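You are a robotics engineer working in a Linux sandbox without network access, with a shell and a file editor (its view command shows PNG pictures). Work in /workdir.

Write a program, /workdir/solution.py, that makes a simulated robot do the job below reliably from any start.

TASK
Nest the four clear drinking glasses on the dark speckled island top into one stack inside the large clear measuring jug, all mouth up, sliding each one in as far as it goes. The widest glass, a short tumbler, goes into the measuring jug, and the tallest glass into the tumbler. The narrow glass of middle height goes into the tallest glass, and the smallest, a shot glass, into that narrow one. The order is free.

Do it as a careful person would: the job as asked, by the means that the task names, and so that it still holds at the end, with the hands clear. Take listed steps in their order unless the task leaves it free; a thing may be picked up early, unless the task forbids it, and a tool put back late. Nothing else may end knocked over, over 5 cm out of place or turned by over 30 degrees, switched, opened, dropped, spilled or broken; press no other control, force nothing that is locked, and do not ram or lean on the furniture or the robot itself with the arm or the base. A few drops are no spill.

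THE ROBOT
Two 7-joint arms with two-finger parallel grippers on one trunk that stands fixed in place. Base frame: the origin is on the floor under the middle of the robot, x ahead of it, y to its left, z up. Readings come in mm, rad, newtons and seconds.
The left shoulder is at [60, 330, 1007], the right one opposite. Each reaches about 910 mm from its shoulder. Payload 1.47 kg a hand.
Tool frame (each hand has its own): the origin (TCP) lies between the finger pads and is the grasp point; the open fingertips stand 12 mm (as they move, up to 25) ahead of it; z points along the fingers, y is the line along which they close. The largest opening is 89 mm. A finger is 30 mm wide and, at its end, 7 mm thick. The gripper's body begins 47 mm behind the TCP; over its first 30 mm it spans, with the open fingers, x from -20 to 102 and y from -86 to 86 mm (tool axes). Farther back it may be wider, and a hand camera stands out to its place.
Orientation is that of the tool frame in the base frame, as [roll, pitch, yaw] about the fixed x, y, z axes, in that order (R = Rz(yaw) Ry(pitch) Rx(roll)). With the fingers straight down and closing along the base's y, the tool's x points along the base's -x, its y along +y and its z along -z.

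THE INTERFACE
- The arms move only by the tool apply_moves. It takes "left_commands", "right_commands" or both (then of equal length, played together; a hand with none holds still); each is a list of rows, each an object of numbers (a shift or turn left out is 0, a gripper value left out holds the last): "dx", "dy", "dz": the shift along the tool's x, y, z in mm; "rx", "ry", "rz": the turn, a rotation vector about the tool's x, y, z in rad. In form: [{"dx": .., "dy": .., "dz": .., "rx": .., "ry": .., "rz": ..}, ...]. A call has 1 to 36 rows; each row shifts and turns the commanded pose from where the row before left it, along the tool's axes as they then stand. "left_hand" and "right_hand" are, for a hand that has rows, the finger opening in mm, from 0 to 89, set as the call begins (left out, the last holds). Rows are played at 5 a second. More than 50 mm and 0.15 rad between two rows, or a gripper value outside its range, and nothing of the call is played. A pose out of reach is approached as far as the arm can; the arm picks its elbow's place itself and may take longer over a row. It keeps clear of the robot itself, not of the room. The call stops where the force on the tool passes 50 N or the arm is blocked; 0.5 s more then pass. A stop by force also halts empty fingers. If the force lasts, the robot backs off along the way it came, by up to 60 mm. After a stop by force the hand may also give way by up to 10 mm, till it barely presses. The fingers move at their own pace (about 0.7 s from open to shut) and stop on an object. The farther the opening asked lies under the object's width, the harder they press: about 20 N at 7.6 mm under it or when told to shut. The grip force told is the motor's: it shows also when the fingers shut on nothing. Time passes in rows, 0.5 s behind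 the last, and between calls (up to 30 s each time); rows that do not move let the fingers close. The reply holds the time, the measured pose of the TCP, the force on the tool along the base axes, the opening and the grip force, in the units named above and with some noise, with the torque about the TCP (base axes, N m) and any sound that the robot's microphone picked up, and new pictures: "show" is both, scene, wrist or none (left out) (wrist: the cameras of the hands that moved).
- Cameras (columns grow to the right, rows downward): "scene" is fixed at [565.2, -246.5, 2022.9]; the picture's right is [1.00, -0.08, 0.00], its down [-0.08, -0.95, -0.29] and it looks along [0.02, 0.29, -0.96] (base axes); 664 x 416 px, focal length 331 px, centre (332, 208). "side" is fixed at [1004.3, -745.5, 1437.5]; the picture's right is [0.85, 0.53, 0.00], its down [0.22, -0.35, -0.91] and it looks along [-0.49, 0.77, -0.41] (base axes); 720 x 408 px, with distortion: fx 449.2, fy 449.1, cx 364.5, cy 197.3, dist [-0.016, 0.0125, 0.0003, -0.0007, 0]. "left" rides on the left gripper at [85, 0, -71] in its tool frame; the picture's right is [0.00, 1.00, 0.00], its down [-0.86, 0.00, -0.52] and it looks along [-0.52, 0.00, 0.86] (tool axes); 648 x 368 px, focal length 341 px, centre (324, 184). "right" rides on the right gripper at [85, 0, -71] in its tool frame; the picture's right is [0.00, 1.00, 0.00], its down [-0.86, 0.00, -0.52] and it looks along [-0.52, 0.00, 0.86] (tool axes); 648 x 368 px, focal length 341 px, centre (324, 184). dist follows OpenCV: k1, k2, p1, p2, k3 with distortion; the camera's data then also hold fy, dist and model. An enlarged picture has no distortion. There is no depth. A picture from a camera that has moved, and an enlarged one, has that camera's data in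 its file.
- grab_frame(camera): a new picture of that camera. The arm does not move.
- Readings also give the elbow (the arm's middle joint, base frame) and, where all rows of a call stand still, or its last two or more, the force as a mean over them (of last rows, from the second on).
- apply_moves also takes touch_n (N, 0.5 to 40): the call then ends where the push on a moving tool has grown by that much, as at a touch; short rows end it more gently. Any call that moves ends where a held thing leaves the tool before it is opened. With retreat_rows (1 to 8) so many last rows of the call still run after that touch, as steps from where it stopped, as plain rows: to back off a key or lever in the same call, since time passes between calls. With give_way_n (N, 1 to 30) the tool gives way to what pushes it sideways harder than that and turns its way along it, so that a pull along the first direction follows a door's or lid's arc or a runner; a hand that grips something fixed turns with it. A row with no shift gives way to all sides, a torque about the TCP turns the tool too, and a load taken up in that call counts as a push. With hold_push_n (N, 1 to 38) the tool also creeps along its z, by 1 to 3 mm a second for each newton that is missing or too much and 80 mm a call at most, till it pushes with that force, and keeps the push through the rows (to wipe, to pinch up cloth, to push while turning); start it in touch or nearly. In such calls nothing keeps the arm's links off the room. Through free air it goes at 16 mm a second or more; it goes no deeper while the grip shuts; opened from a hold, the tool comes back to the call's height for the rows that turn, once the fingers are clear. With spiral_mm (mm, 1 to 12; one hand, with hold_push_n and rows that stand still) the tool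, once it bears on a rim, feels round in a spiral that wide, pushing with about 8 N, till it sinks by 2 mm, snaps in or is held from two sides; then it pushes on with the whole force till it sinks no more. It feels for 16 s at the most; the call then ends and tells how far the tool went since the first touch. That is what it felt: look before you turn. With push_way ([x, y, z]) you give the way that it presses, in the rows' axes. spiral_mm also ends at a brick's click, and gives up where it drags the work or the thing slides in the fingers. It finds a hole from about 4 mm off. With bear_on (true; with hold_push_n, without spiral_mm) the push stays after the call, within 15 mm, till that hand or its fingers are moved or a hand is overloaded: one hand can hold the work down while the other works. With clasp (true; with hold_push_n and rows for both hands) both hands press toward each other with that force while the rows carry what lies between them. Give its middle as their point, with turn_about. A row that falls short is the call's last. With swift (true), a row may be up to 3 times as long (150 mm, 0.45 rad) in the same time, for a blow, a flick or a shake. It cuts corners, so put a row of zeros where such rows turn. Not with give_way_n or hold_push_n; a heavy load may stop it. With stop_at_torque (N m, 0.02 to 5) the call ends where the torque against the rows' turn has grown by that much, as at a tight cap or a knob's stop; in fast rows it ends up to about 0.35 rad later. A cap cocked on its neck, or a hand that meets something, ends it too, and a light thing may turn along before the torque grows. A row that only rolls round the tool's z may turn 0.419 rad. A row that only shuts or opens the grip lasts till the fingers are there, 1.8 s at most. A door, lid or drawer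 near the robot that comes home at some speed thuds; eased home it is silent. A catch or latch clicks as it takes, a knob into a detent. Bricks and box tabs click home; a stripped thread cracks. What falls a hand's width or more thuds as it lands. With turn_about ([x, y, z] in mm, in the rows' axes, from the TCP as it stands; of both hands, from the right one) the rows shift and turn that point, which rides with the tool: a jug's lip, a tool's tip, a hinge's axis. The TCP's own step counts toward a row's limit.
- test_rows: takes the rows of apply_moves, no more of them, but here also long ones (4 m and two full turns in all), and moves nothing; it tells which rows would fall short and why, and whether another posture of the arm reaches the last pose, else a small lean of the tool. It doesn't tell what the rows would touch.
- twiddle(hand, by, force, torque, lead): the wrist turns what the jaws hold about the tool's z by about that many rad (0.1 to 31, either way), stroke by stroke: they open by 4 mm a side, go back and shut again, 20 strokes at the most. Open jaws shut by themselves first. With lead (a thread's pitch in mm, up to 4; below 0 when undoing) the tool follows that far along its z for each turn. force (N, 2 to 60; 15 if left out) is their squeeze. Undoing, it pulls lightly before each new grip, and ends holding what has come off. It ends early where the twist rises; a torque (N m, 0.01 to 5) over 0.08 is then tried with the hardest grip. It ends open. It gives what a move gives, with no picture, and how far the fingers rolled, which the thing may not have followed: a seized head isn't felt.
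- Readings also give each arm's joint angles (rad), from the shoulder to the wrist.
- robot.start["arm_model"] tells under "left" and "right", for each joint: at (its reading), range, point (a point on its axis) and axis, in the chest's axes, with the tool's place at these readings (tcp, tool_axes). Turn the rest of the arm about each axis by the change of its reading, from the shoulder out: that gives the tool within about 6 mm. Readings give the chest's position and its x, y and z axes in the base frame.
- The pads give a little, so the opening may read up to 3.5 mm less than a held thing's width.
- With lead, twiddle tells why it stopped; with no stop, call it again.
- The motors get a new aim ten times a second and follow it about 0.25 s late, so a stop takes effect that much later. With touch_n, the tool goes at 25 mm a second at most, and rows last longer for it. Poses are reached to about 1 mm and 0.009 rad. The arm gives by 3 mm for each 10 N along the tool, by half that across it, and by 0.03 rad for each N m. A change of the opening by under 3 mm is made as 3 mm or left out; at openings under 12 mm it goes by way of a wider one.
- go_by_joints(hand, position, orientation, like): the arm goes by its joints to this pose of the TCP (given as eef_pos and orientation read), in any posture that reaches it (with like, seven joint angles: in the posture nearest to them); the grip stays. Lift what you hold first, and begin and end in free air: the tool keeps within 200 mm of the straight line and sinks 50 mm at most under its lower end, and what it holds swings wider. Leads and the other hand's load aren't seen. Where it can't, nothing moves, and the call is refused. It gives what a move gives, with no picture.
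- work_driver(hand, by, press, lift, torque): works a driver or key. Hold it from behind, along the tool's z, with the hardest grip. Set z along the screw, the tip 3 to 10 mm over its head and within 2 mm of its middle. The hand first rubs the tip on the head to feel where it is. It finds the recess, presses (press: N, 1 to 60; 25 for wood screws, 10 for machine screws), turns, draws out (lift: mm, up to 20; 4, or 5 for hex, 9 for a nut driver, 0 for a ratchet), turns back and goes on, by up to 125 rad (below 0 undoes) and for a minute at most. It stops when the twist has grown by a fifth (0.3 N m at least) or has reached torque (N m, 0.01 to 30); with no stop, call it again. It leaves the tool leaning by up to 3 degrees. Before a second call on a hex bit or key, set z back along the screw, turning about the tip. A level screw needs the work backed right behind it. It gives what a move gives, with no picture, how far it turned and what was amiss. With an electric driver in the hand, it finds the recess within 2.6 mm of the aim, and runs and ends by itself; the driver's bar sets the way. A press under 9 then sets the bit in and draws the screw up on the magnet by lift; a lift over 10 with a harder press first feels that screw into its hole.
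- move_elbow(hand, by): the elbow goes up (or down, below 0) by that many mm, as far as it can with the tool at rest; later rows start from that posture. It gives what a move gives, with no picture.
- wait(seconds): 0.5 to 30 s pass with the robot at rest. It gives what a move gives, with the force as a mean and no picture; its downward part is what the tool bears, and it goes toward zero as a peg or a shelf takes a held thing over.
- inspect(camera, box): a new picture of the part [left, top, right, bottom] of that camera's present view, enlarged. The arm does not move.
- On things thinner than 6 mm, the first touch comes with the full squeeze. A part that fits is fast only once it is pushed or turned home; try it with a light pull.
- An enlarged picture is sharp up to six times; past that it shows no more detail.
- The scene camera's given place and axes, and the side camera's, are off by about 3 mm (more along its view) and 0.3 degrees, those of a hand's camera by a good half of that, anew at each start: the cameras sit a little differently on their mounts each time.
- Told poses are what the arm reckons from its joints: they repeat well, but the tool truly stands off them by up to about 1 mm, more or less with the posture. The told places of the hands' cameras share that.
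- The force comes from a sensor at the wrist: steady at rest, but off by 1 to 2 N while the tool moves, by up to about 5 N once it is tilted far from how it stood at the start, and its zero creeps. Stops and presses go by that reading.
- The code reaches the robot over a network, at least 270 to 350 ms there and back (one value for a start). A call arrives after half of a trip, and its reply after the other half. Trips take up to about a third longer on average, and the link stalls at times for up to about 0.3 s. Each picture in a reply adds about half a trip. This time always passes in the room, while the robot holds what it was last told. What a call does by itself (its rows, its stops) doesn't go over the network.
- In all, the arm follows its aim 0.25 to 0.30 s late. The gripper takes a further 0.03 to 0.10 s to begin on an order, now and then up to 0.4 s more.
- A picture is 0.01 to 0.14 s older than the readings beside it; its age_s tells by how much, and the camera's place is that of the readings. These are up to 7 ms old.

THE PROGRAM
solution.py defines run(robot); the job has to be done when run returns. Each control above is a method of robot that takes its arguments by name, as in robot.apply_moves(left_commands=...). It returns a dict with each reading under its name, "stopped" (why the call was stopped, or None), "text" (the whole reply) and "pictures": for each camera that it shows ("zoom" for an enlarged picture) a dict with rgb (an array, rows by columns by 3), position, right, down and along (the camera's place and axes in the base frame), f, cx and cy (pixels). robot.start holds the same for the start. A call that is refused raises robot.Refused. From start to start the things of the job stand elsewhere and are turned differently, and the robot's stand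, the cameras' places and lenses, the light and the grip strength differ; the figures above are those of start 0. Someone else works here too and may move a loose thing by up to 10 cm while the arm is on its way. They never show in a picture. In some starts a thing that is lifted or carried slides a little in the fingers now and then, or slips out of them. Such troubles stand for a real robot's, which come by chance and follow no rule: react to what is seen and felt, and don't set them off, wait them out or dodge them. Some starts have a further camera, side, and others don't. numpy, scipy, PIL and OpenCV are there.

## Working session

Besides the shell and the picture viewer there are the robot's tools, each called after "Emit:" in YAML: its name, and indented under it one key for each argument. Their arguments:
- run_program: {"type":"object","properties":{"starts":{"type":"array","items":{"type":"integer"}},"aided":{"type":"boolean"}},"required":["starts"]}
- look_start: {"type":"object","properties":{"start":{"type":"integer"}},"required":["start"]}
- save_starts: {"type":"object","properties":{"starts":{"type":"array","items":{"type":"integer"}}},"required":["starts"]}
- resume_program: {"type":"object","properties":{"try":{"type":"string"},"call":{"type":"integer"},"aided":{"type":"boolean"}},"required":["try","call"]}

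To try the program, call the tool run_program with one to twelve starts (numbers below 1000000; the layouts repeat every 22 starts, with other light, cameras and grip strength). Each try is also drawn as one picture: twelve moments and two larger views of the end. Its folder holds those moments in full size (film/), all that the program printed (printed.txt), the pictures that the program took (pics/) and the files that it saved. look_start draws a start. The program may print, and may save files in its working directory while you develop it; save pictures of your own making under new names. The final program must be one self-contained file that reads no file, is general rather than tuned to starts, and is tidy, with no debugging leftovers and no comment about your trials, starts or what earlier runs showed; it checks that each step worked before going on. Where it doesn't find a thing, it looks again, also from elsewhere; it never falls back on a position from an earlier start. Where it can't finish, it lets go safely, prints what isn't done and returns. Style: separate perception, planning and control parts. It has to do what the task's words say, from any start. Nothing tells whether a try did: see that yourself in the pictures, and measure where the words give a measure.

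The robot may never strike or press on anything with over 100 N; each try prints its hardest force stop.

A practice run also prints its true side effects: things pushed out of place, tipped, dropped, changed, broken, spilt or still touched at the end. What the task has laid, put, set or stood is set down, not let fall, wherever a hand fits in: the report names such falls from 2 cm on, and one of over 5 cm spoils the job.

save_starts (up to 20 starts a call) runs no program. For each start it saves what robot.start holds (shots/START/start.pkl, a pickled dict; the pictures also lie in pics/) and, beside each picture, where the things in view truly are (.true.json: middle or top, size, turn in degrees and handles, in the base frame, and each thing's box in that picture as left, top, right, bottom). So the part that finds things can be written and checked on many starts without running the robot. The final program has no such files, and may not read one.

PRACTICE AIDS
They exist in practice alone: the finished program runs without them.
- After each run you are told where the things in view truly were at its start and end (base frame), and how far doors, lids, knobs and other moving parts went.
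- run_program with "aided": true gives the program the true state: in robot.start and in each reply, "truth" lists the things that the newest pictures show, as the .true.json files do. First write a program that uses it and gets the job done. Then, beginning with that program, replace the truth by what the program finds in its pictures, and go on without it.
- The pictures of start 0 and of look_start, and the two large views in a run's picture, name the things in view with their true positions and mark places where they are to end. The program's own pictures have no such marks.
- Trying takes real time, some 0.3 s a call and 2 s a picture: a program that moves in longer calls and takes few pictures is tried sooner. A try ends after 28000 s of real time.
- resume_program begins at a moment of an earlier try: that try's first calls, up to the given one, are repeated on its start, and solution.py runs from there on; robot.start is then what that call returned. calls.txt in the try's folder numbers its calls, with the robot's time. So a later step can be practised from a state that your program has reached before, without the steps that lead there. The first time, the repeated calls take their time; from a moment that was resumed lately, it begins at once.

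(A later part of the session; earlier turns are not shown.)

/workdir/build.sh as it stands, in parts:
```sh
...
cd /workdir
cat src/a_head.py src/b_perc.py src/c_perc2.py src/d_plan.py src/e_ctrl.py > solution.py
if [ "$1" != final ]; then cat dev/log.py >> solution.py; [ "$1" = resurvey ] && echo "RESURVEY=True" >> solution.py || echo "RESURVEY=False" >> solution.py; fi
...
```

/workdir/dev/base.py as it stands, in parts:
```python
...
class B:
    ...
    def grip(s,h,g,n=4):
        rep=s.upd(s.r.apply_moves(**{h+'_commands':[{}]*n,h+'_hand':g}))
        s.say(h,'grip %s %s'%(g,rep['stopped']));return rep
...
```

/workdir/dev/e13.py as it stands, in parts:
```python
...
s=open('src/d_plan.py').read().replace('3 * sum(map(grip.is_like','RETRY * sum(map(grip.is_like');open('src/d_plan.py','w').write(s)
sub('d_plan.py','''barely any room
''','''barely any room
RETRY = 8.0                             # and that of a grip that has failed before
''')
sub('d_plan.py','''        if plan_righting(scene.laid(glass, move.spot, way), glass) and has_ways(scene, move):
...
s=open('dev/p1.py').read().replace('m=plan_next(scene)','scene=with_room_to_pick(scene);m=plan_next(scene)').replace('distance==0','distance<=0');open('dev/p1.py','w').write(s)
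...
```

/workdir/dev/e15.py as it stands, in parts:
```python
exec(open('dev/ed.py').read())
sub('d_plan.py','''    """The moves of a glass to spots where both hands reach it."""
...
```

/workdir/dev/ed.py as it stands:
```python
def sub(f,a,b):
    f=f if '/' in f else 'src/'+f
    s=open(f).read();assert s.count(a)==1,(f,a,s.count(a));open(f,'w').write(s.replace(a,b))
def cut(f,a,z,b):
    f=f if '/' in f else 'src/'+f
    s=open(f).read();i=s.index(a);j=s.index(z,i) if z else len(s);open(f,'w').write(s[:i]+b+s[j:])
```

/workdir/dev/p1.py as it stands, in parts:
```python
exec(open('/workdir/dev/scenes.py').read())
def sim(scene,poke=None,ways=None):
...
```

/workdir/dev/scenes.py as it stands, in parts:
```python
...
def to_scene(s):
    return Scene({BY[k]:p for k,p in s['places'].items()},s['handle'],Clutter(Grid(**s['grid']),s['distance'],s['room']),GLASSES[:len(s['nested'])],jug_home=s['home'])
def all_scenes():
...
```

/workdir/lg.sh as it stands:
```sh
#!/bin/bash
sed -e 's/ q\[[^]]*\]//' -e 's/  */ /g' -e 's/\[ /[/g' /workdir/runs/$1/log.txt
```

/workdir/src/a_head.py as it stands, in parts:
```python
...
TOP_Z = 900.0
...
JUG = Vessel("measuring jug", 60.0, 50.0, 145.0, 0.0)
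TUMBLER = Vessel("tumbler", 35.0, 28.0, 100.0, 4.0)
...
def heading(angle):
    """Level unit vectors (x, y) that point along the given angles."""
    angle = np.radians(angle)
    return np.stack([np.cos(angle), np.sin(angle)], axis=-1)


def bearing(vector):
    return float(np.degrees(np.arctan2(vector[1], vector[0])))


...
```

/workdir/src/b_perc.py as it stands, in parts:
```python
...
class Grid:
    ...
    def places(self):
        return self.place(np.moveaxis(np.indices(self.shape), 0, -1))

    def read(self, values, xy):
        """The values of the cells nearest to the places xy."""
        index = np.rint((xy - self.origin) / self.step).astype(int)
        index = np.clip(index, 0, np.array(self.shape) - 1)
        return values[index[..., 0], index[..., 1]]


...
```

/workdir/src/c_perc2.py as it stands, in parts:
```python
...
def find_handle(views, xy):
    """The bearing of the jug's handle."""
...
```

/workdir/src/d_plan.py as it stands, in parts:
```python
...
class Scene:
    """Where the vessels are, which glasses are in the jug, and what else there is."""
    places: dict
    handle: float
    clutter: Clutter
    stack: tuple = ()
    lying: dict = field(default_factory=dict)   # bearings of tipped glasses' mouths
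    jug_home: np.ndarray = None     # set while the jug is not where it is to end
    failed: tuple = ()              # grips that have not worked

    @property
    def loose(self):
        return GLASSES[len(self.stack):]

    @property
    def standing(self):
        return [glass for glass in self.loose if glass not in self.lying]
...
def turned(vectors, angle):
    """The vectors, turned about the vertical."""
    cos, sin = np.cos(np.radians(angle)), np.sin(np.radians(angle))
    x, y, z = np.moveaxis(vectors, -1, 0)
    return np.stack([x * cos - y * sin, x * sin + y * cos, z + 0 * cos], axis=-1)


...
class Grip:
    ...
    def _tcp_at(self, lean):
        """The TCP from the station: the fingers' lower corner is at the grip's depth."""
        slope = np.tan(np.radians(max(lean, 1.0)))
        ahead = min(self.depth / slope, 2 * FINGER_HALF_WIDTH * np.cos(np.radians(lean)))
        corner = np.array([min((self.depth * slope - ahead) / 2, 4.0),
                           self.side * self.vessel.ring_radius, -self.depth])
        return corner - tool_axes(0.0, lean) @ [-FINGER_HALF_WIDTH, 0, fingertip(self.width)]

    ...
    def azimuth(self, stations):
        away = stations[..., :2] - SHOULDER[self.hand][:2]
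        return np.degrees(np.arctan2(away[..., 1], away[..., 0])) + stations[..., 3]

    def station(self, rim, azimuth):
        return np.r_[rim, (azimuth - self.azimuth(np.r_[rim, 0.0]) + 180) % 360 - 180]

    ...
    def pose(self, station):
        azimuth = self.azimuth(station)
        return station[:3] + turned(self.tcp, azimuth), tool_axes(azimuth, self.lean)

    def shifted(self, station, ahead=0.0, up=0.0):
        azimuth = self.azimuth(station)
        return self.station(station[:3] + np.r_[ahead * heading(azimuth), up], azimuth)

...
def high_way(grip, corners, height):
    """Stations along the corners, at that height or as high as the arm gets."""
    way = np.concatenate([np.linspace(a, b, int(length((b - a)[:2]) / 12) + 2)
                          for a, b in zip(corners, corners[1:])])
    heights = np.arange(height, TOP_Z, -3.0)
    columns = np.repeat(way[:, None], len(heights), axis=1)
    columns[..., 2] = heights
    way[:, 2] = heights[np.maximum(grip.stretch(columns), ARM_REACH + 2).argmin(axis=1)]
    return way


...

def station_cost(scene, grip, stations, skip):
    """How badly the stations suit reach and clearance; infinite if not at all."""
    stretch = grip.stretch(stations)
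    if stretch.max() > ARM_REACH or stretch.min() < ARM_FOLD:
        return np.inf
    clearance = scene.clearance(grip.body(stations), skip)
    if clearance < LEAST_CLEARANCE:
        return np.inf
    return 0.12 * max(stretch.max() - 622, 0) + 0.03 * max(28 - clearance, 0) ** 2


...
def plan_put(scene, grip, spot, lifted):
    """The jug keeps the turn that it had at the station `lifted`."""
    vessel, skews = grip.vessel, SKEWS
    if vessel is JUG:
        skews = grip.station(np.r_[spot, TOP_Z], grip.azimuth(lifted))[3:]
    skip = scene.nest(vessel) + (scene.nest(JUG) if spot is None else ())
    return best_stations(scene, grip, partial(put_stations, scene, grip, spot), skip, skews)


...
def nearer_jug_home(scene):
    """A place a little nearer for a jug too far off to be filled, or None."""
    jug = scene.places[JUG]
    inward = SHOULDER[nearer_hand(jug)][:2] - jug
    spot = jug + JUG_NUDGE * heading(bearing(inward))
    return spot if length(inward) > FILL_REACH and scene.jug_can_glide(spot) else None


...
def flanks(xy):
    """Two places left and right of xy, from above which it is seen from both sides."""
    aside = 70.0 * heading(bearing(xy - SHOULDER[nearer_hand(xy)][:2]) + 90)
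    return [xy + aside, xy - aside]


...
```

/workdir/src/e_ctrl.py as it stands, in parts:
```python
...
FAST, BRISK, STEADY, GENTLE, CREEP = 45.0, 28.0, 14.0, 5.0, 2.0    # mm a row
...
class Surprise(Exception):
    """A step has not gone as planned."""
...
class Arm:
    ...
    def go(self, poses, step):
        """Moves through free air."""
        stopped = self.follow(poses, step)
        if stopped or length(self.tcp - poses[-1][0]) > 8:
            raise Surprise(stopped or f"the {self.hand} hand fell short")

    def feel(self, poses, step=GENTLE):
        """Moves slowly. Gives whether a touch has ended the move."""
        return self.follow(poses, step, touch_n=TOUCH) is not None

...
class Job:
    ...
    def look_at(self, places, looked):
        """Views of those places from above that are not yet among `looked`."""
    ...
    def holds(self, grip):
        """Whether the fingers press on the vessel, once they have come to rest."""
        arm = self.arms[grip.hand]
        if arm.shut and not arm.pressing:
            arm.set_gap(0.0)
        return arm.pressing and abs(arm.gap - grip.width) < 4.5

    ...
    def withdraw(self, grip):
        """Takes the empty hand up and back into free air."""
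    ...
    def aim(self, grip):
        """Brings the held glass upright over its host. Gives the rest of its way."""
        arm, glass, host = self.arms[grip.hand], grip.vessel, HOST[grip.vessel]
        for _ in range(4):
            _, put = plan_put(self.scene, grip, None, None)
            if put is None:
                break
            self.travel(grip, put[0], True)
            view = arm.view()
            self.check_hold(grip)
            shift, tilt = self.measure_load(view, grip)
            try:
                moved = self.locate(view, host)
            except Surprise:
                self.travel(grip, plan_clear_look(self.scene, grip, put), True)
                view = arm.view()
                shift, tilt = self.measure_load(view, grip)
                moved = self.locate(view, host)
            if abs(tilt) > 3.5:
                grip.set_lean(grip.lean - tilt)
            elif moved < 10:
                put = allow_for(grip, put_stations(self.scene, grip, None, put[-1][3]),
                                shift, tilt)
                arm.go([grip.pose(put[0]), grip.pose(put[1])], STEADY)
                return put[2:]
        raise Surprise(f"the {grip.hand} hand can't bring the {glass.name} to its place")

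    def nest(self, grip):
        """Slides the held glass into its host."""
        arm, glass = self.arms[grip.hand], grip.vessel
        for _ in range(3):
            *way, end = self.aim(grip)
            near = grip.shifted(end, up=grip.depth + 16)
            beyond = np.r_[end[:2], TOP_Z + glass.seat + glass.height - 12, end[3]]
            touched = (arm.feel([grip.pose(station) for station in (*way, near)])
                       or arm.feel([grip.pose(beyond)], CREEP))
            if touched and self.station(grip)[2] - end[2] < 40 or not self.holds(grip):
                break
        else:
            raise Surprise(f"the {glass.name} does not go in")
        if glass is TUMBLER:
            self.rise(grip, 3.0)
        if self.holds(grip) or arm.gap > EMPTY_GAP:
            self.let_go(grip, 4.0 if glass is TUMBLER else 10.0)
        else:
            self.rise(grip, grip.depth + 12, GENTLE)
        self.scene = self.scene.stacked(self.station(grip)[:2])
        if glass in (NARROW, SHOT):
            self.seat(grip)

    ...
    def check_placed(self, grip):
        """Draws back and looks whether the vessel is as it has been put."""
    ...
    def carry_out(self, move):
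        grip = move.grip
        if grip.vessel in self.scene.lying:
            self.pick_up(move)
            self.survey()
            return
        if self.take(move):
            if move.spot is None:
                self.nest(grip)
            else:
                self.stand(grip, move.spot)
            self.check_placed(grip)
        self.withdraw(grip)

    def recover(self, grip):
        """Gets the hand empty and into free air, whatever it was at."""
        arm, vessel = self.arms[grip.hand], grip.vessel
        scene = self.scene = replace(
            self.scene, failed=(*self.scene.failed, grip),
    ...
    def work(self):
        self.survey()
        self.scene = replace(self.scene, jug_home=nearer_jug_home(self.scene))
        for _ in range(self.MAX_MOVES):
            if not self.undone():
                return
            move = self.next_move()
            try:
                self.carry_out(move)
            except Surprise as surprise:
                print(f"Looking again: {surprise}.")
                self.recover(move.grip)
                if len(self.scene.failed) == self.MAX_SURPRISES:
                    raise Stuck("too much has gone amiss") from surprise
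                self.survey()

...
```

View /workdir/v/a.png

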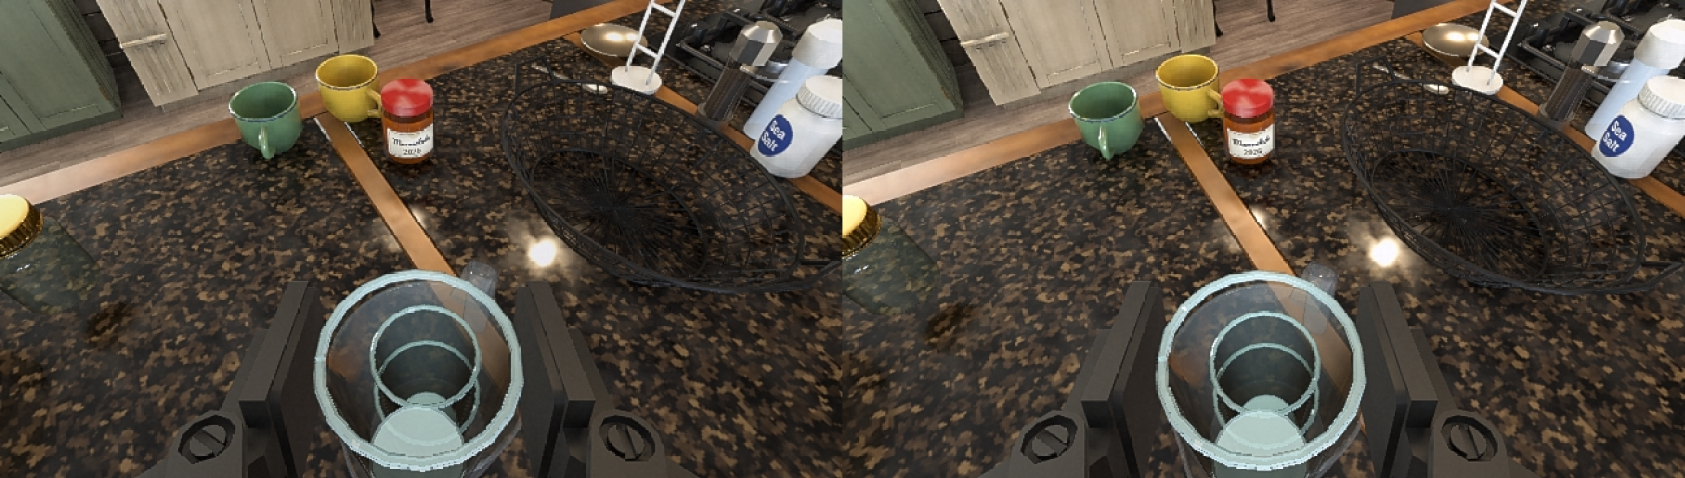

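```bash
cd /workdir && cat > dev/e16.py <<'EOF'
exec(open('dev/ed.py').read())
# search by touch
sub('d_plan.py','''def station_cost(''','''def probes(grip, station):
    """Shifts of a station with which a foot that has landed on a rim seeks the mouth."""
    for ahead, aside in ((0, 0), (5, 0), (-5, 0), (0, 4), (0, -4), (10, 0), (-10, 0)):
        yield np.r_[turned(np.array([ahead, aside, 0.0]), grip.azimuth(station)), 0.0]


def station_cost(''')
sub('e_ctrl.py','return put[2:]','return put[1:]')
cut('e_ctrl.py','    def nest(self, grip):','        if glass is TUMBLER:\n            self.rise','''    def slide_in(self, grip, put):
        """Lowers the held glass along its way. Gives whether it has gone in."""
        arm, glass, (over, *way, end) = self.arms[grip.hand], grip.vessel, put
        near = grip.shifted(end, up=grip.depth + 16)
        beyond = np.r_[end[:2], TOP_Z + glass.seat + glass.height - 12, end[3]]
        for shift in probes(grip, end):
            if shift.any():
                arm.go([grip.pose(over + shift)], GENTLE)
            stations = [station + shift for station in way] + [near]
            touched = (arm.feel([grip.pose(station) for station in stations])
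                       or arm.feel([grip.pose(beyond)], CREEP))
            if not self.holds(grip):
                return True
            if self.station(grip)[2] - end[2] < 40:
                return touched
        return False

    def nest(self, grip):
        """Slides the held glass into its host."""
        arm, glass = self.arms[grip.hand], grip.vessel
        if not any(self.slide_in(grip, self.aim(grip)) for _ in range(2)):
            raise Surprise(f"the {glass.name} does not go in")
''')
# jug grip and turn
sub('d_plan.py','/ 2, 4.0),','/ 2, 13.0 if self.side else 4.0),')
sub('d_plan.py','''    failed: tuple''','''    handle_home: float = None       # the handle's bearing as first seen
    failed: tuple''')
sub('d_plan.py','''    """The jug keeps the turn that it had at the station `lifted`."""''','''    """The jug, held at the station `lifted`, is only turned back to how it stood."""''')
sub('d_plan.py','''        skews = grip.station(np.r_[spot, TOP_Z], grip.azimuth(lifted))[3:]
''','''        back = np.clip(bearing(heading(scene.handle_home - scene.handle)), -20.0, 20.0)
        skews = np.array([grip.station(np.r_[spot, TOP_Z], grip.azimuth(lifted) + back)[3]])
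''')
sub('d_plan.py','np.array([grip.station(np.r_[spot, TOP_Z], grip.azimuth(lifted) + back)[3]])','grip.station(np.r_[spot, TOP_Z], grip.azimuth(lifted) + back)[3:]')
sub('e_ctrl.py','''jug_home=nearer_jug_home(self.scene))''','''jug_home=nearer_jug_home(self.scene),
                             handle_home=self.scene.handle)''')
sub('e_ctrl.py','''            self.check_placed(grip)
        self.withdraw(grip)
''','''            self.check_placed(grip)
        self.withdraw(grip)
        if grip.vessel is JUG:
            jug = self.scene.places[JUG]
            handle = find_handle(self.look_at(flanks(jug), []), jug)
            self.scene = replace(self.scene, handle=handle)
''')
# late turn
sub('d_plan.py','''    """Stations along the corners, at that height or as high as the arm gets."""
''','''    """Stations along the corners, at that height or as high as the arm gets. A hand
    that leans far loses its skew late, or its wrist would wind itself up."""
''')
sub('d_plan.py','''    heights = np.arange(height''','''    first, last = way[[0, -1], 3]
    if grip.lean > 60 and abs(first) > abs(last) + 5:
        way[:, 3] = first + (last - first) * np.linspace(0, 1, len(way)) ** 5
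    heights = np.arange(height''')
sub('dev/scenes.py',"jug_home=s['home'])","jug_home=s['home'],handle_home=s['handle'])")
EOF
python dev/e16.py && python dev/p1.py all | cut -c1-230 && ./build.sh dev
```

```text
0 True l:meas* L64 c63 lo26 hi0|l:tumb L55 c85 lo208 hi206|l:tall L64 c99 lo440 hi201|l:narr L67 c93 lo312 hi214|r:shot* L61 c35 lo281 hi0|l:shot L64 c59 lo94 hi215 8s
1 True l:tumb L40 c87 lo58 hi235|r:tall L58 c65 lo154 hi203|l:narr L49 c78 lo303 hi231|r:shot L58 c42 lo163 hi214 4s
2 True l:tumb L37 c87 lo70 hi209|r:tall L52 c40 lo200 hi201|l:narr L46 c53 lo382 hi214|r:shot L52 c44 lo34 hi210 4s
3 True l:tumb L13 c49 lo137 hi216|r:tall L19 c122 lo128 hi198|l:narr L22 c51 lo373 hi204|r:shot L16 c21 lo26 hi257 4s
4 True r:tumb L55 c85 lo209 hi206|r:tall L67 c116 lo265 hi201|l:narr L73 c64 lo547 hi220|r:shot L67 c58 lo46 hi214 4s
5 True r:meas* L25 c82 lo68 hi0|r:shot* L52 c17 lo292 hi157|r:meas* L22 c80 lo71 hi0|r:tumb L31 c58 lo150 hi245|r:tall L37 c33 lo11 hi207|r:narr L55 c33 lo397 hi240|r:shot L34 c61 lo135 hi192 12s
6 True l:tumb L28 c38 lo35 hi213|l:tall L31 c104 lo81 hi210|l:narr L34 c96 lo151 hi215|r:shot L67 c30 lo199 hi228 3s
7 True l:meas* L31 c102 lo67 hi0|r:shot* L67 c13 lo111 hi268|l:meas* L31 c92 lo72 hi0|l:tumb L37 c87 lo209 hi218|l:tall L43 c121 lo103 hi200|l:narr L43 c24 lo365 hi227|l:shot L40 c44 lo163 hi217 17s
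8 True l:tumb L58 c25 lo46 hi200|r:tall L64 c119 lo163 hi201|l:narr L70 c78 lo546 hi215|r:shot L64 c58 lo131 hi209 4s
9 True r:meas* L19 c119 lo110 hi0|r:shot* L55 c25 lo401 hi0|r:meas* L22 c51 lo109 hi0|r:tumb L22 c54 lo242 hi227|r:tall L28 c97 lo137 hi200|r:narr L49 c95 lo480 hi214|r:shot L25 c61 lo47 hi205 17s
10 True l:tumb L25 c88 lo104 hi218|r:tall L28 c45 lo173 hi213|l:narr L31 c43 lo298 hi204|r:shot L61 c29 lo298 hi243 4s
11 True l:tumb L13 c41 lo23 hi196|r:tall L19 c102 lo239 hi202|l:narr L19 c73 lo166 hi204|r:shot L31 c31 lo261 hi215 3s
12 True l:tumb L37 c87 lo68 hi223|l:tall L40 c121 lo329 hi224|l:narr L43 c96 lo327 hi215|r:shot L52 c54 lo220 hi204 4s
13 True l:tumb L37 c40 lo80 hi203|l:tall L43 c74 lo39 hi213|l:narr L46 c95 lo212 hi220|r:shot L55 c39 lo220 hi199 4s
14 True r:tumb L10 c34 lo34 hi258|r:tall L58 c19 lo291 hi191|r:narr L43 c24 lo546 hi200|r:shot L10 c29 lo105 hi193 6s
15 True r:tumb L49 c86 lo169 hi197|r:tall L58 c70 lo23 hi201|r:narr L64 c94 lo403 hi216|r:shot L58 c30 lo103 hi208 5s
16 True l:tumb L28 c56 lo96 hi195|l:tall L37 c115 lo405 hi190|l:narr L34 c36 lo79 hi203|r:shot L37 c25 lo29 hi221 4s
17 True r:tumb L37 c16 lo183 hi207|r:tall L46 c120 lo151 hi198|l:narr L70 c78 lo582 hi203|r:shot L46 c60 lo45 hi201 5s
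18 True l:tumb L34 c24 lo193 hi194|l:tall L40 c121 lo390 hi190|l:narr L43 c96 lo477 hi202|r:shot L52 c30 lo155 hi213 5s
19 True r:tumb L28 c87 lo57 hi217|r:tall L34 c121 lo186 hi201|l:narr L43 c64 lo426 hi205|r:shot L55 c29 lo45 hi286 5s
20 True r:tumb L19 c27 lo81 hi335|r:tall L25 c66 lo77 hi201|r:narr L28 c36 lo266 hi214|r:shot L40 c22 lo42 hi289 4s
21 True r:tumb L31 c82 lo58 hi219|r:tall L34 c48 lo46 hi191|l:narr L49 c95 lo370 hi204|r:shot L49 c16 lo11 hi306 4s
```

Emit:
run_program:
  starts: [88,89,90,91,95,96,97,102,103,105,114,115]
  aided: true

```text
start 88: the program ran to its end; ended at 448 s after 196 calls; force stops 0; side effects: none; picture: runs/022_start88/film.png
truly, at the start (base frame, mm): tumbler middle [513.0, 159.0, 950.0], turned 97.0 degrees; measuring jug top [895.0, 61.0, 904.0], turned 33.0 degrees; tall glass middle [626.0, -320.0, 970.0], turned -148.0 degrees; tumbler top [513.0, 159.0, 908.0], turned 97.0 degrees; cider glass middle [565.0, 404.0, 955.0], turned 106.0 degrees; tall glass top [626.0, -320.0, 908.0], turned -148.0 degrees; tot glass middle [911.0, -86.0, 938.0], turned -109.0 degrees; cider glass top [565.0, 404.0, 908.0], turned 106.0 degrees
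truly, at the end (base frame, mm): tumbler middle [885.0, 57.0, 954.0], turned 90.0 degrees; measuring jug top [869.0, 65.0, 904.0], turned 26.0 degrees; tall glass middle [884.0, 57.0, 989.0], turned -117.0 degrees; tumbler top [885.0, 57.0, 912.0], turned 90.0 degrees; cider glass middle [884.0, 57.0, 996.0], turned 100.0 degrees; tall glass top [885.0, 57.0, 927.0], turned -117.0 degrees; tot glass middle [884.0, 57.0, 1020.0], turned -116.0 degrees; cider glass top [885.0, 57.0, 949.0], turned 100.0 degrees
truly, parts that move: string drawer slides from 0 (shut) to 257 (open) mm: 0 at the start, 0 to 0 on the way, 0 at the end; baking spoon drawer slides from 0 (shut) to 257 (open) mm: 0 at the start, 0 to 0 on the way, 0 at the end; napkin drawer slides from 0 (shut) to 257 (open) mm: 0 at the start, 0 to 0 on the way, 0 at the end

start 89: the program ran to its end; ended at 289 s after 135 calls; force stops 0; side effects: none; picture: runs/022_start89/film.png
truly, at the start (base frame, mm): tumbler middle [580.0, -28.0, 950.0], turned -94.0 degrees; measuring jug top [799.0, 55.0, 904.0], turned 172.0 degrees; tall glass middle [726.0, -231.0, 970.0], turned 132.0 degrees; tumbler top [580.0, -28.0, 908.0], turned -94.0 degrees; cider glass middle [579.0, 393.0, 955.0], turned -29.0 degrees; tall glass top [726.0, -231.0, 908.0], turned 132.0 degrees; tot glass middle [863.0, -167.0, 938.0], turned -149.0 degrees; cider glass top [579.0, 393.0, 908.0], turned -29.0 degrees
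truly, at the end (base frame, mm): tumbler middle [803.0, 48.0, 954.0], turned -80.0 degrees; measuring jug top [800.0, 54.0, 904.0], turned 172.0 degrees; tall glass middle [803.0, 48.0, 989.0], turned 152.0 degrees; tumbler top [803.0, 48.0, 912.0], turned -80.0 degrees; cider glass middle [803.0, 48.0, 996.0], turned -60.0 degrees; tall glass top [803.0, 48.0, 927.0], turned 152.0 degrees; tot glass middle [803.0, 48.0, 1020.0], turned -132.0 degrees; cider glass top [803.0, 48.0, 949.0], turned -60.0 degrees
truly, parts that move: string drawer slides from 0 (shut) to 257 (open) mm: 0 at the start, 0 to 0 on the way, 0 at the end; baking spoon drawer slides from 0 (shut) to 257 (open) mm: 0 at the start, 0 to 0 on the way, 0 at the end; napkin drawer slides from 0 (shut) to 257 (open) mm: 0 at the start, 0 to 0 on the way, 0 at the end

start 90: the program ran to its end; ended at 468 s after 211 calls; force stops 0; side effects: tot glass tipped; picture: runs/022_start90/film.png
truly, at the start (base frame, mm): tumbler middle [578.0, 78.0, 950.0], turned 100.0 degrees; measuring jug top [782.0, 43.0, 904.0], turned -20.0 degrees; tall glass middle [738.0, -254.0, 970.0], turned 84.0 degrees; tumbler top [578.0, 78.0, 908.0], turned 100.0 degrees; cider glass middle [636.0, 531.0, 955.0], turned 180.0 degrees; tall glass top [738.0, -254.0, 908.0], turned 84.0 degrees; tot glass middle [773.0, -109.0, 938.0], turned -144.0 degrees; cider glass top [636.0, 531.0, 908.0], turned 180.0 degrees
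truly, at the end (base frame, mm): tumbler middle [785.0, 41.0, 954.0], turned 118.0 degrees; measuring jug top [782.0, 42.0, 904.0], turned -21.0 degrees; tall glass middle [785.0, 42.0, 989.0], turned 105.0 degrees; tumbler top [785.0, 41.0, 912.0], turned 118.0 degrees; cider glass middle [785.0, 42.0, 998.0], turned 135.0 degrees; tall glass top [785.0, 41.0, 927.0], turned 105.0 degrees; tot glass middle [761.0, -132.0, 921.0], turned -166.0 degrees; cider glass top [785.0, 42.0, 951.0], turned 135.0 degrees
truly, parts that move: string drawer slides from 0 (shut) to 257 (open) mm: 0 at the start, 0 to 0 on the way, 0 at the end; baking spoon drawer slides from 0 (shut) to 257 (open) mm: 0 at the start, 0 to 0 on the way, 0 at the end; napkin drawer slides from 0 (shut) to 257 (open) mm: 0 at the start, 0 to 0 on the way, 0 at the end
Looking again: stopped in row 6 (right hand): the held thing left the tool; the commanded pose is now the measured one.
Stopping: no safe move is left.
Not done: the shot glass is not in the narrow glass.

start 91: the program ran to its end; ended at 287 s after 136 calls; force stops 0; side effects: none; picture: runs/022_start91/film.png
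truly, at the start (base frame, mm): tumbler middle [516.0, 269.0, 950.0], turned -111.0 degrees; measuring jug top [612.0, 0.0, 904.0], turned 0.0 degrees; tall glass middle [537.0, -252.0, 970.0], turned -14.0 degrees; tumbler top [516.0, 269.0, 908.0], turned -111.0 degrees; cider glass middle [542.0, 486.0, 955.0], turned 176.0 degrees; tall glass top [537.0, -252.0, 908.0], turned -14.0 degrees; tot glass middle [727.0, -110.0, 938.0], turned -19.0 degrees; cider glass top [542.0, 486.0, 908.0], turned 176.0 degrees; measuring jug middle [627.0, 0.0, 972.0], turned 0.0 degrees
truly, at the end (base frame, mm): tumbler middle [613.0, -1.0, 954.0], turned -144.0 degrees; measuring jug top [611.0, 0.0, 904.0], turned 0.0 degrees; tall glass middle [613.0, -1.0, 989.0], turned 8.0 degrees; tumbler top [613.0, -1.0, 912.0], turned -144.0 degrees; cider glass middle [613.0, -1.0, 996.0], turned 118.0 degrees; tall glass top [613.0, -1.0, 927.0], turned 8.0 degrees; tot glass middle [613.0, -2.0, 1020.0], turned 8.0 degrees; cider glass top [613.0, -1.0, 949.0], turned 118.0 degrees
truly, parts that move: string drawer slides from 0 (shut) to 257 (open) mm: 0 at the start, 0 to 0 on the way, 0 at the end; baking spoon drawer slides from 0 (shut) to 257 (open) mm: 0 at the start, 0 to 0 on the way, 0 at the end; napkin drawer slides from 0 (shut) to 257 (open) mm: 0 at the start, 0 to 0 on the way, 0 at the end

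start 95: the program ran to its end; ended at 470 s after 212 calls; force stops 0; side effects: none; picture: runs/022_start95/film.png
truly, at the start (base frame, mm): tumbler middle [526.0, 297.0, 950.0], turned 151.0 degrees; measuring jug top [753.0, 3.0, 904.0], turned -43.0 degrees; tall glass middle [512.0, -42.0, 970.0], turned 160.0 degrees; tumbler top [526.0, 297.0, 908.0], turned 151.0 degrees; cider glass middle [690.0, 478.0, 955.0], turned -96.0 degrees; tall glass top [512.0, -42.0, 908.0], turned 160.0 degrees; tot glass middle [947.0, -196.0, 938.0], turned 66.0 degrees; cider glass top [690.0, 478.0, 908.0], turned -96.0 degrees
truly, at the end (base frame, mm): tumbler middle [752.0, 0.0, 954.0], turned 114.0 degrees; measuring jug top [749.0, -1.0, 904.0], turned -44.0 degrees; tall glass middle [752.0, 0.0, 989.0], turned 174.0 degrees; tumbler top [752.0, 0.0, 912.0], turned 114.0 degrees; cider glass middle [752.0, 0.0, 995.0], turned -119.0 degrees; tall glass top [752.0, 0.0, 927.0], turned 174.0 degrees; tot glass middle [752.0, 0.0, 1019.0], turned 135.0 degrees; cider glass top [752.0, 0.0, 948.0], turned -119.0 degrees
truly, parts that move: string drawer slides from 0 (shut) to 257 (open) mm: 0 at the start, 0 to 0 on the way, 0 at the end; baking spoon drawer slides from 0 (shut) to 257 (open) mm: 0 at the start, 0 to 0 on the way, 0 at the end; napkin drawer slides from 0 (shut) to 257 (open) mm: 0 at the start, 0 to 0 on the way, 0 at the end

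start 96: the program ran to its end; ended at 555 s after 255 calls; force stops 0; side effects: none; picture: runs/022_start96/film.png
truly, at the start (base frame, mm): tumbler middle [685.0, 92.0, 950.0], turned 150.0 degrees; measuring jug top [848.0, -14.0, 904.0], turned -117.0 degrees; tall glass middle [542.0, -40.0, 970.0], turned -84.0 degrees; tumbler top [685.0, 92.0, 908.0], turned 150.0 degrees; cider glass middle [598.0, 545.0, 955.0], turned 29.0 degrees; tall glass top [542.0, -40.0, 908.0], turned -84.0 degrees; tot glass middle [747.0, -184.0, 938.0], turned 174.0 degrees; cider glass top [598.0, 545.0, 908.0], turned 29.0 degrees
truly, at the end (base frame, mm): tumbler middle [861.0, -5.0, 954.0], turned 135.0 degrees; measuring jug top [848.0, -14.0, 904.0], turned -117.0 degrees; tall glass middle [862.0, -5.0, 989.0], turned -93.0 degrees; tumbler top [861.0, -5.0, 912.0], turned 135.0 degrees; cider glass middle [862.0, -5.0, 996.0], turned -23.0 degrees; tall glass top [861.0, -5.0, 927.0], turned -93.0 degrees; tot glass middle [862.0, -5.0, 1020.0], turned -129.0 degrees; cider glass top [862.0, -5.0, 949.0], turned -23.0 degrees
truly, parts that move: string drawer slides from 0 (shut) to 257 (open) mm: 0 at the start, 0 to 0 on the way, 0 at the end
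Looking again: the jug is not seen round the tumbler.
Looking again: stopped in row 6 (left hand): the held thing left the tool; the commanded pose is now the measured one.
Looking again: stopped in row 6 (right hand): the held thing left the tool; the commanded pose is now the measured one.
Looking again: the left hand can't bring the shot glass to its place.

start 97: the program ran to its end; ended at 424 s after 200 calls; force stops 0; side effects: none; picture: runs/022_start97/film.png
truly, at the start (base frame, mm): tumbler middle [607.0, 164.0, 950.0], turned 170.0 degrees; measuring jug top [735.0, -171.0, 904.0], turned 0.0 degrees; tall glass middle [553.0, -386.0, 970.0], turned -59.0 degrees; tumbler top [607.0, 164.0, 908.0], turned 170.0 degrees; cider glass middle [538.0, 368.0, 955.0], turned -78.0 degrees; tall glass top [553.0, -386.0, 908.0], turned -59.0 degrees; tot glass middle [920.0, -196.0, 938.0], turned 122.0 degrees; cider glass top [538.0, 368.0, 908.0], turned -78.0 degrees
truly, at the end (base frame, mm): tumbler middle [740.0, -179.0, 954.0], turned 142.0 degrees; measuring jug top [739.0, -177.0, 904.0], turned -1.0 degrees; tall glass middle [739.0, -179.0, 989.0], turned -40.0 degrees; tumbler top [740.0, -179.0, 912.0], turned 142.0 degrees; cider glass middle [739.0, -179.0, 996.0], turned -116.0 degrees; tall glass top [740.0, -179.0, 927.0], turned -40.0 degrees; tot glass middle [739.0, -179.0, 1020.0], turned 137.0 degrees
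truly, parts that move: string drawer slides from 0 (shut) to 257 (open) mm: 0 at the start, 0 to 0 on the way, 0 at the end; baking spoon drawer slides from 0 (shut) to 257 (open) mm: 0 at the start, 0 to 0 on the way, 0 at the end; napkin drawer slides from 0 (shut) to 257 (open) mm: 0 at the start, 0 to 0 on the way, 0 at the end

start 102: the program ran to its end; ended at 113 s after 49 calls; force stops 0; side effects: none; picture: runs/022_start102/film.png
truly, at the start (base frame, mm): tumbler middle [578.0, -292.0, 950.0], turned -174.0 degrees; measuring jug top [550.0, -491.0, 904.0], turned 117.0 degrees; tall glass middle [221.0, -675.0, 970.0], turned 3.0 degrees; tumbler top [578.0, -292.0, 908.0], turned -174.0 degrees; cider glass middle [791.0, -123.0, 955.0], turned 168.0 degrees; tall glass top [221.0, -675.0, 908.0], turned 3.0 degrees; tot glass middle [438.0, -613.0, 938.0], turned 113.0 degrees; cider glass top [791.0, -123.0, 908.0], turned 168.0 degrees
truly, at the end (base frame, mm): tumbler middle [578.0, -292.0, 950.0], turned -174.0 degrees; measuring jug top [550.0, -491.0, 904.0], turned 117.0 degrees; tall glass middle [221.0, -675.0, 970.0], turned 3.0 degrees; tumbler top [578.0, -292.0, 908.0], turned -174.0 degrees; cider glass middle [791.0, -123.0, 955.0], turned 168.0 degrees; tall glass top [221.0, -675.0, 908.0], turned 3.0 degrees; tot glass middle [438.0, -613.0, 938.0], turned 113.0 degrees; cider glass top [791.0, -123.0, 908.0], turned 168.0 degrees; measuring jug middle [544.0, -478.0, 972.0], turned 117.0 degrees
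truly, parts that move: pepper mill top turns from 0 (shut) to 360 (open) degrees: -0 at the start, -0 to -0 on the way, -0 at the end
Stopping: the tall glass is nowhere to be seen.
Not done: the tumbler is not in the measuring jug.
Not done: the tall glass is not in the tumbler.
Not done: the narrow glass is not in the tall glass.
Not done: the shot glass is not in the narrow glass.

start 103: the program ran to its end; ended at 394 s after 159 calls; force stops 0; side effects: tall glass tipped; picture: runs/022_start103/film.png
truly, at the start (base frame, mm): tumbler middle [638.0, 112.0, 950.0], turned -5.0 degrees; measuring jug top [843.0, -62.0, 904.0], turned 86.0 degrees; tall glass middle [713.0, -167.0, 970.0], turned 61.0 degrees; tumbler top [638.0, 112.0, 908.0], turned -5.0 degrees; cider glass middle [604.0, 383.0, 955.0], turned -3.0 degrees; tall glass top [713.0, -167.0, 908.0], turned 61.0 degrees; tot glass middle [800.0, -230.0, 938.0], turned 180.0 degrees; cider glass top [604.0, 383.0, 908.0], turned -3.0 degrees
truly, at the end (base frame, mm): tumbler middle [857.0, -60.0, 954.0], turned -27.0 degrees; measuring jug top [842.0, -62.0, 904.0], turned 85.0 degrees; tall glass middle [756.0, -6.0, 928.0], turned 4.0 degrees; tumbler top [857.0, -60.0, 912.0], turned -27.0 degrees; cider glass middle [604.0, 383.0, 955.0], turned -3.0 degrees; tall glass top [756.0, -68.0, 926.0], turned 4.0 degrees; tot glass middle [800.0, -230.0, 938.0], turned 180.0 degrees; cider glass top [604.0, 383.0, 908.0], turned -3.0 degrees
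truly, parts that move: pepper mill top turns from 0 (shut) to 360 (open) degrees: -0 at the start, -0 to -0 on the way, -0 at the end
Looking again: stopped in row 12 (right hand): the held thing left the tool; the commanded pose is now the measured one.
Stopping: no safe move is left.
Not done: the tall glass is not in the tumbler.
Not done: the narrow glass is not in the tall glass.
Not done: the shot glass is not in the narrow glass.

start 105: the program ran to its end; ended at 310 s after 144 calls; force stops 0; side effects: none; picture: runs/022_start105/film.png
truly, at the start (base frame, mm): tumbler middle [625.0, 102.0, 950.0], turned 177.0 degrees; measuring jug top [813.0, -89.0, 904.0], turned -60.0 degrees; tall glass middle [539.0, 4.0, 970.0], turned 7.0 degrees; tumbler top [625.0, 102.0, 908.0], turned 177.0 degrees; cider glass middle [540.0, 503.0, 955.0], turned 112.0 degrees; tall glass top [539.0, 4.0, 908.0], turned 7.0 degrees; tot glass middle [670.0, -200.0, 938.0], turned 180.0 degrees; cider glass top [540.0, 503.0, 908.0], turned 112.0 degrees
truly, at the end (base frame, mm): tumbler middle [818.0, -85.0, 954.0], turned -172.0 degrees; tall glass middle [818.0, -85.0, 989.0], turned -10.0 degrees; tumbler top [818.0, -85.0, 912.0], turned -172.0 degrees; cider glass middle [818.0, -85.0, 996.0], turned 64.0 degrees; tot glass middle [818.0, -85.0, 1019.0], turned -154.0 degrees; cider glass top [818.0, -85.0, 949.0], turned 64.0 degrees
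truly, parts that move: string drawer slides from 0 (shut) to 257 (open) mm: 0 at the start, 0 to 0 on the way, 0 at the end; napkin drawer slides from 0 (shut) to 257 (open) mm: 0 at the start, 0 to 0 on the way, 0 at the end

start 114: the program ran to its end; ended at 334 s after 155 calls; force stops 0; side effects: none; picture: runs/022_start114/film.png
truly, at the start (base frame, mm): tumbler middle [528.0, 75.0, 950.0], turned -174.0 degrees; measuring jug top [862.0, -37.0, 904.0], turned 137.0 degrees; tall glass middle [513.0, -231.0, 970.0], turned -46.0 degrees; tumbler top [528.0, 75.0, 908.0], turned -174.0 degrees; cider glass middle [503.0, 483.0, 955.0], turned 78.0 degrees; tall glass top [513.0, -231.0, 908.0], turned -46.0 degrees; tot glass middle [736.0, -173.0, 938.0], turned 72.0 degrees; cider glass top [503.0, 483.0, 908.0], turned 78.0 degrees
truly, at the end (base frame, mm): tumbler middle [874.0, -31.0, 954.0], turned 161.0 degrees; tall glass middle [874.0, -31.0, 989.0], turned -47.0 degrees; tumbler top [874.0, -31.0, 912.0], turned 161.0 degrees; cider glass middle [874.0, -31.0, 995.0], turned 29.0 degrees; tall glass top [874.0, -31.0, 927.0], turned -47.0 degrees; tot glass middle [874.0, -31.0, 1019.0], turned 100.0 degrees; cider glass top [874.0, -31.0, 948.0], turned 29.0 degrees
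truly, parts that move: string drawer slides from 0 (shut) to 257 (open) mm: 0 at the start, 0 to 0 on the way, 0 at the end; baking spoon drawer slides from 0 (shut) to 257 (open) mm: 0 at the start, 0 to 0 on the way, 0 at the end; napkin drawer slides from 0 (shut) to 257 (open) mm: 0 at the start, 0 to 0 on the way, 0 at the end

start 115: the program ran to its end; ended at 403 s after 194 calls; force stops 0; side effects: none; picture: runs/022_start115/film.png
truly, at the start (base frame, mm): tumbler middle [620.0, 53.0, 950.0], turned -70.0 degrees; measuring jug top [789.0, -196.0, 904.0], turned 95.0 degrees; tall glass middle [727.0, -327.0, 970.0], turned 130.0 degrees; tumbler top [620.0, 53.0, 908.0], turned -70.0 degrees; cider glass middle [647.0, 311.0, 955.0], turned 108.0 degrees; tall glass top [727.0, -327.0, 908.0], turned 130.0 degrees; tot glass middle [896.0, -100.0, 938.0], turned -173.0 degrees; cider glass top [647.0, 311.0, 908.0], turned 108.0 degrees
truly, at the end (base frame, mm): tumbler middle [783.0, -192.0, 954.0], turned -97.0 degrees; measuring jug top [782.0, -192.0, 904.0], turned 96.0 degrees; tall glass middle [782.0, -192.0, 989.0], turned 141.0 degrees; tumbler top [783.0, -192.0, 912.0], turned -97.0 degrees; cider glass middle [782.0, -192.0, 997.0], turned 72.0 degrees; tall glass top [783.0, -192.0, 927.0], turned 141.0 degrees; tot glass middle [782.0, -192.0, 1020.0], turned -143.0 degrees; cider glass top [783.0, -192.0, 950.0], turned 72.0 degrees
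truly, parts that move: string drawer slides from 0 (shut) to 257 (open) mm: 0 at the start, 0 to 0 on the way, 0 at the end; baking spoon drawer slides from 0 (shut) to 257 (open) mm: 0 at the start, 0 to 0 on the way, 0 at the end; napkin drawer slides from 0 (shut) to 257 (open) mm: 0 at the start, 0 to 0 on the way, 0 at the end
```

```bash
cd /workdir && for r in 90 103; do ./lg.sh 022_start$r | grep -B5 -A1 "Looking again" | cut -c1-170; ./lg.sh 022_start$r | grep -E "lying" | cut -c1-130; done; ./lg.sh 022_start96 | grep -B3 "Looking again" | cut -c1-170; ./lg.sh 022_start102 | grep "look_at/view r" | cut -c1-60; ST=2 N=2 python dev/m5.py 022_start90,1 022_start103,1
```

```text
 held [0.6 1.3 0. ] tilt 0.2
119 t264.5 lift/go r [766. -110.1 1011. ] gap 47.6/28 F[0.1 2.7 -1.1] HELD [0.2 -0.4 -0.5] tilt 1
120 t265.6 lift/view r [765.9 -110. 1010.6] gap 47.6/28 F[0.3 2.2 -1.6] HELD [0.2 -0.6 -0.1] tilt 1
 held [0.6 1.3 0. ] tilt -0.4
121 t267.9 travel/go r [741.6 -74. 1056.3] gap 11.9/3 F[0.1 2.2 -0.1] [shot glass now [761 -131 921 87 0]] STOP stopped in row 6 (right hand): the held thing left the too
Looking again: stopped in row 6 (right hand): the held thing left the tool; the commanded pose is now the measured one.
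122 t269.2 holds/set_gap r [741.6 -74.1 1056.3] gap 0.0/23 F[0. 2.3 -0.4] HELD [-7.1 -61. -89.8] tilt 87
 lying shot glass [760. -132.5] 282.0 {'name': 'tot glass', 'centre': [761.0, -132.0, 921.0], 'size': [48.0, 46.0, 75.0], 'yaw': -
 lying shot glass [760. -132.5] 282.0 {'name': 'tot glass', 'centre': [761.0, -132.0, 921.0], 'size': [48.0, 46.0, 75.0], 'yaw': -
 held [-0.8 0.6 0. ] tilt -0.2
 58 t126.3 lift/go r [704.8 -168.5 1073.3] gap 61.2/22 F[0.6 -0.4 -0.9] HELD [-1.3 -0.5 -0.7] tilt 0
 59 t127.5 lift/view r [704.3 -168.1 1073.4] gap 61.2/22 F[0.3 -0.2 -0.4] HELD [-0.7 -0.1 -0.8] tilt 1
 held [-0.1 1.3 0. ] tilt -0.2
 60 t131.6 travel/go r [748.5 -127.5 1200.9] gap 0.0/17 F[0.3 0. 2. ] HELD [35.6 114.6 -203.3] tilt 89 [tall glass now [756 -6 928 89 0]] STOP stopped in row 12 (right ha
Looking again: stopped in row 12 (right hand): the held thing left the tool; the commanded pose is now the measured one.
 61 t132.7 recover/withdraw r [748.4 -127.7 1200.9] gap 0.0/17 F[0.4 0. 2.1] HELD [35. 114.9 -203.3] tilt 88
 lying tall glass [755. -7.5] 90.0 {'name': 'tall glass', 'centre': [756.0, -6.0, 928.0], 'size': [62.0, 59.0, 140.0], 'yaw': 4.0,
 lying tall glass [755. -7.5] 90.0 {'name': 'tall glass', 'centre': [756.0, -6.0, 928.0], 'size': [62.0, 59.0, 140.0], 'yaw': 4.0,
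 47 t104.8 co/check_placed r [829.8 -24.5 1128.8] gap 71.5/0 F[-0.9 -0.1 -0.3]
 48 t105.9 check_placed/view r [829.8 -24.3 1128.6] gap 71.5/0 F[-0.8 -0.2 -0.3]
 locate tumbler moved 4.2 err [-0.8 -1.1]
Looking again: the jug is not seen round the tumbler.
--
107 t236.7 lift/view l [585.1 541. 1013.2] gap 52.8/28 F[0.7 0.7 -0.2] HELD [1.8 -1.1 0.5] tilt 0
 held [-0.8 0.6 2. ] tilt 0.2
108 t239.2 lift/go l [581.8 540.3 1041.6] gap 0.0/21 F[0.3 0.3 -0.5] HELD [-0.7 -2.6 -25.9] tilt 6 [narrow glass now [593 542 957 6 0]] STOP stopped in row 6 (left hand):
Looking again: stopped in row 6 (left hand): the held thing left the tool; the commanded pose is now the measured one.
--
167 t363.6 lift/view r [736.4 -187.4 980.5] gap 47.7/28 F[-1. 0. 0.2] HELD [0.7 0.1 0.6] tilt 1
 held [0.6 -0.8 0. ] tilt -0.6
168 t366.1 lift/go r [733.2 -188.2 1008. ] gap 0.0/22 F[-1. 0. -0.1] HELD [1.1 0.9 -26.9] tilt 1 [shot glass now [744 -185 938 1 0]] STOP stopped in row 6 (right hand): t
Looking again: stopped in row 6 (right hand): the held thing left the tool; the commanded pose is now the measured one.
--
205 t441.9 aim/view l [799.9 22.5 1157.8] gap 47.7/27 F[0.1 0.7 -1.2] HELD [1.4 -0.3 0.6] tilt 4
 held [1.3 0.6 0. ] tilt -4.0
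 locate narrow glass moved 0.1 err [-1.8 2.6]
Looking again: the left hand can't bring the shot glass to its place.
 8 t 14.4 look_at/view r [315.7 -582.3 1260.2] gap 88.8/0 F[
 10 t 17.7 look_at/view r [378.8 -498.7 1260.1] gap 88.8/0 F
 12 t 21.9 look_at/view r [457.5 -402. 1259.6] gap 88.8/0 F[
 14 t 25.8 look_at/view r [567. -399.5 1260. ] gap 88.8/0 F[
 16 t 29.0 look_at/view r [570.2 -287.5 1260.4] gap 88.8/0 F
 18 t 34.1 look_at/view r [695.3 -210.8 1258.8] gap 88.8/0 F
 20 t 38.7 look_at/view r [458.4 -247.2 1261.3] gap 88.8/0 F
 22 t 44.2 look_at/view r [662.8 -97. 1259.3] gap 88.8/0 F[0
 42 t 92.9 look_at/view r [420.6 -847.1 1259.9] gap 88.8/0 F
 44 t 97.0 look_at/view r [604.3 -643.5 1260.1] gap 88.8/0 F
 46 t100.9 look_at/view r [687.8 -385. 1260.1] gap 88.8/0 F[
 48 t105.3 look_at/view r [373.5 -216.4 1259.8] gap 88.8/0 F
```

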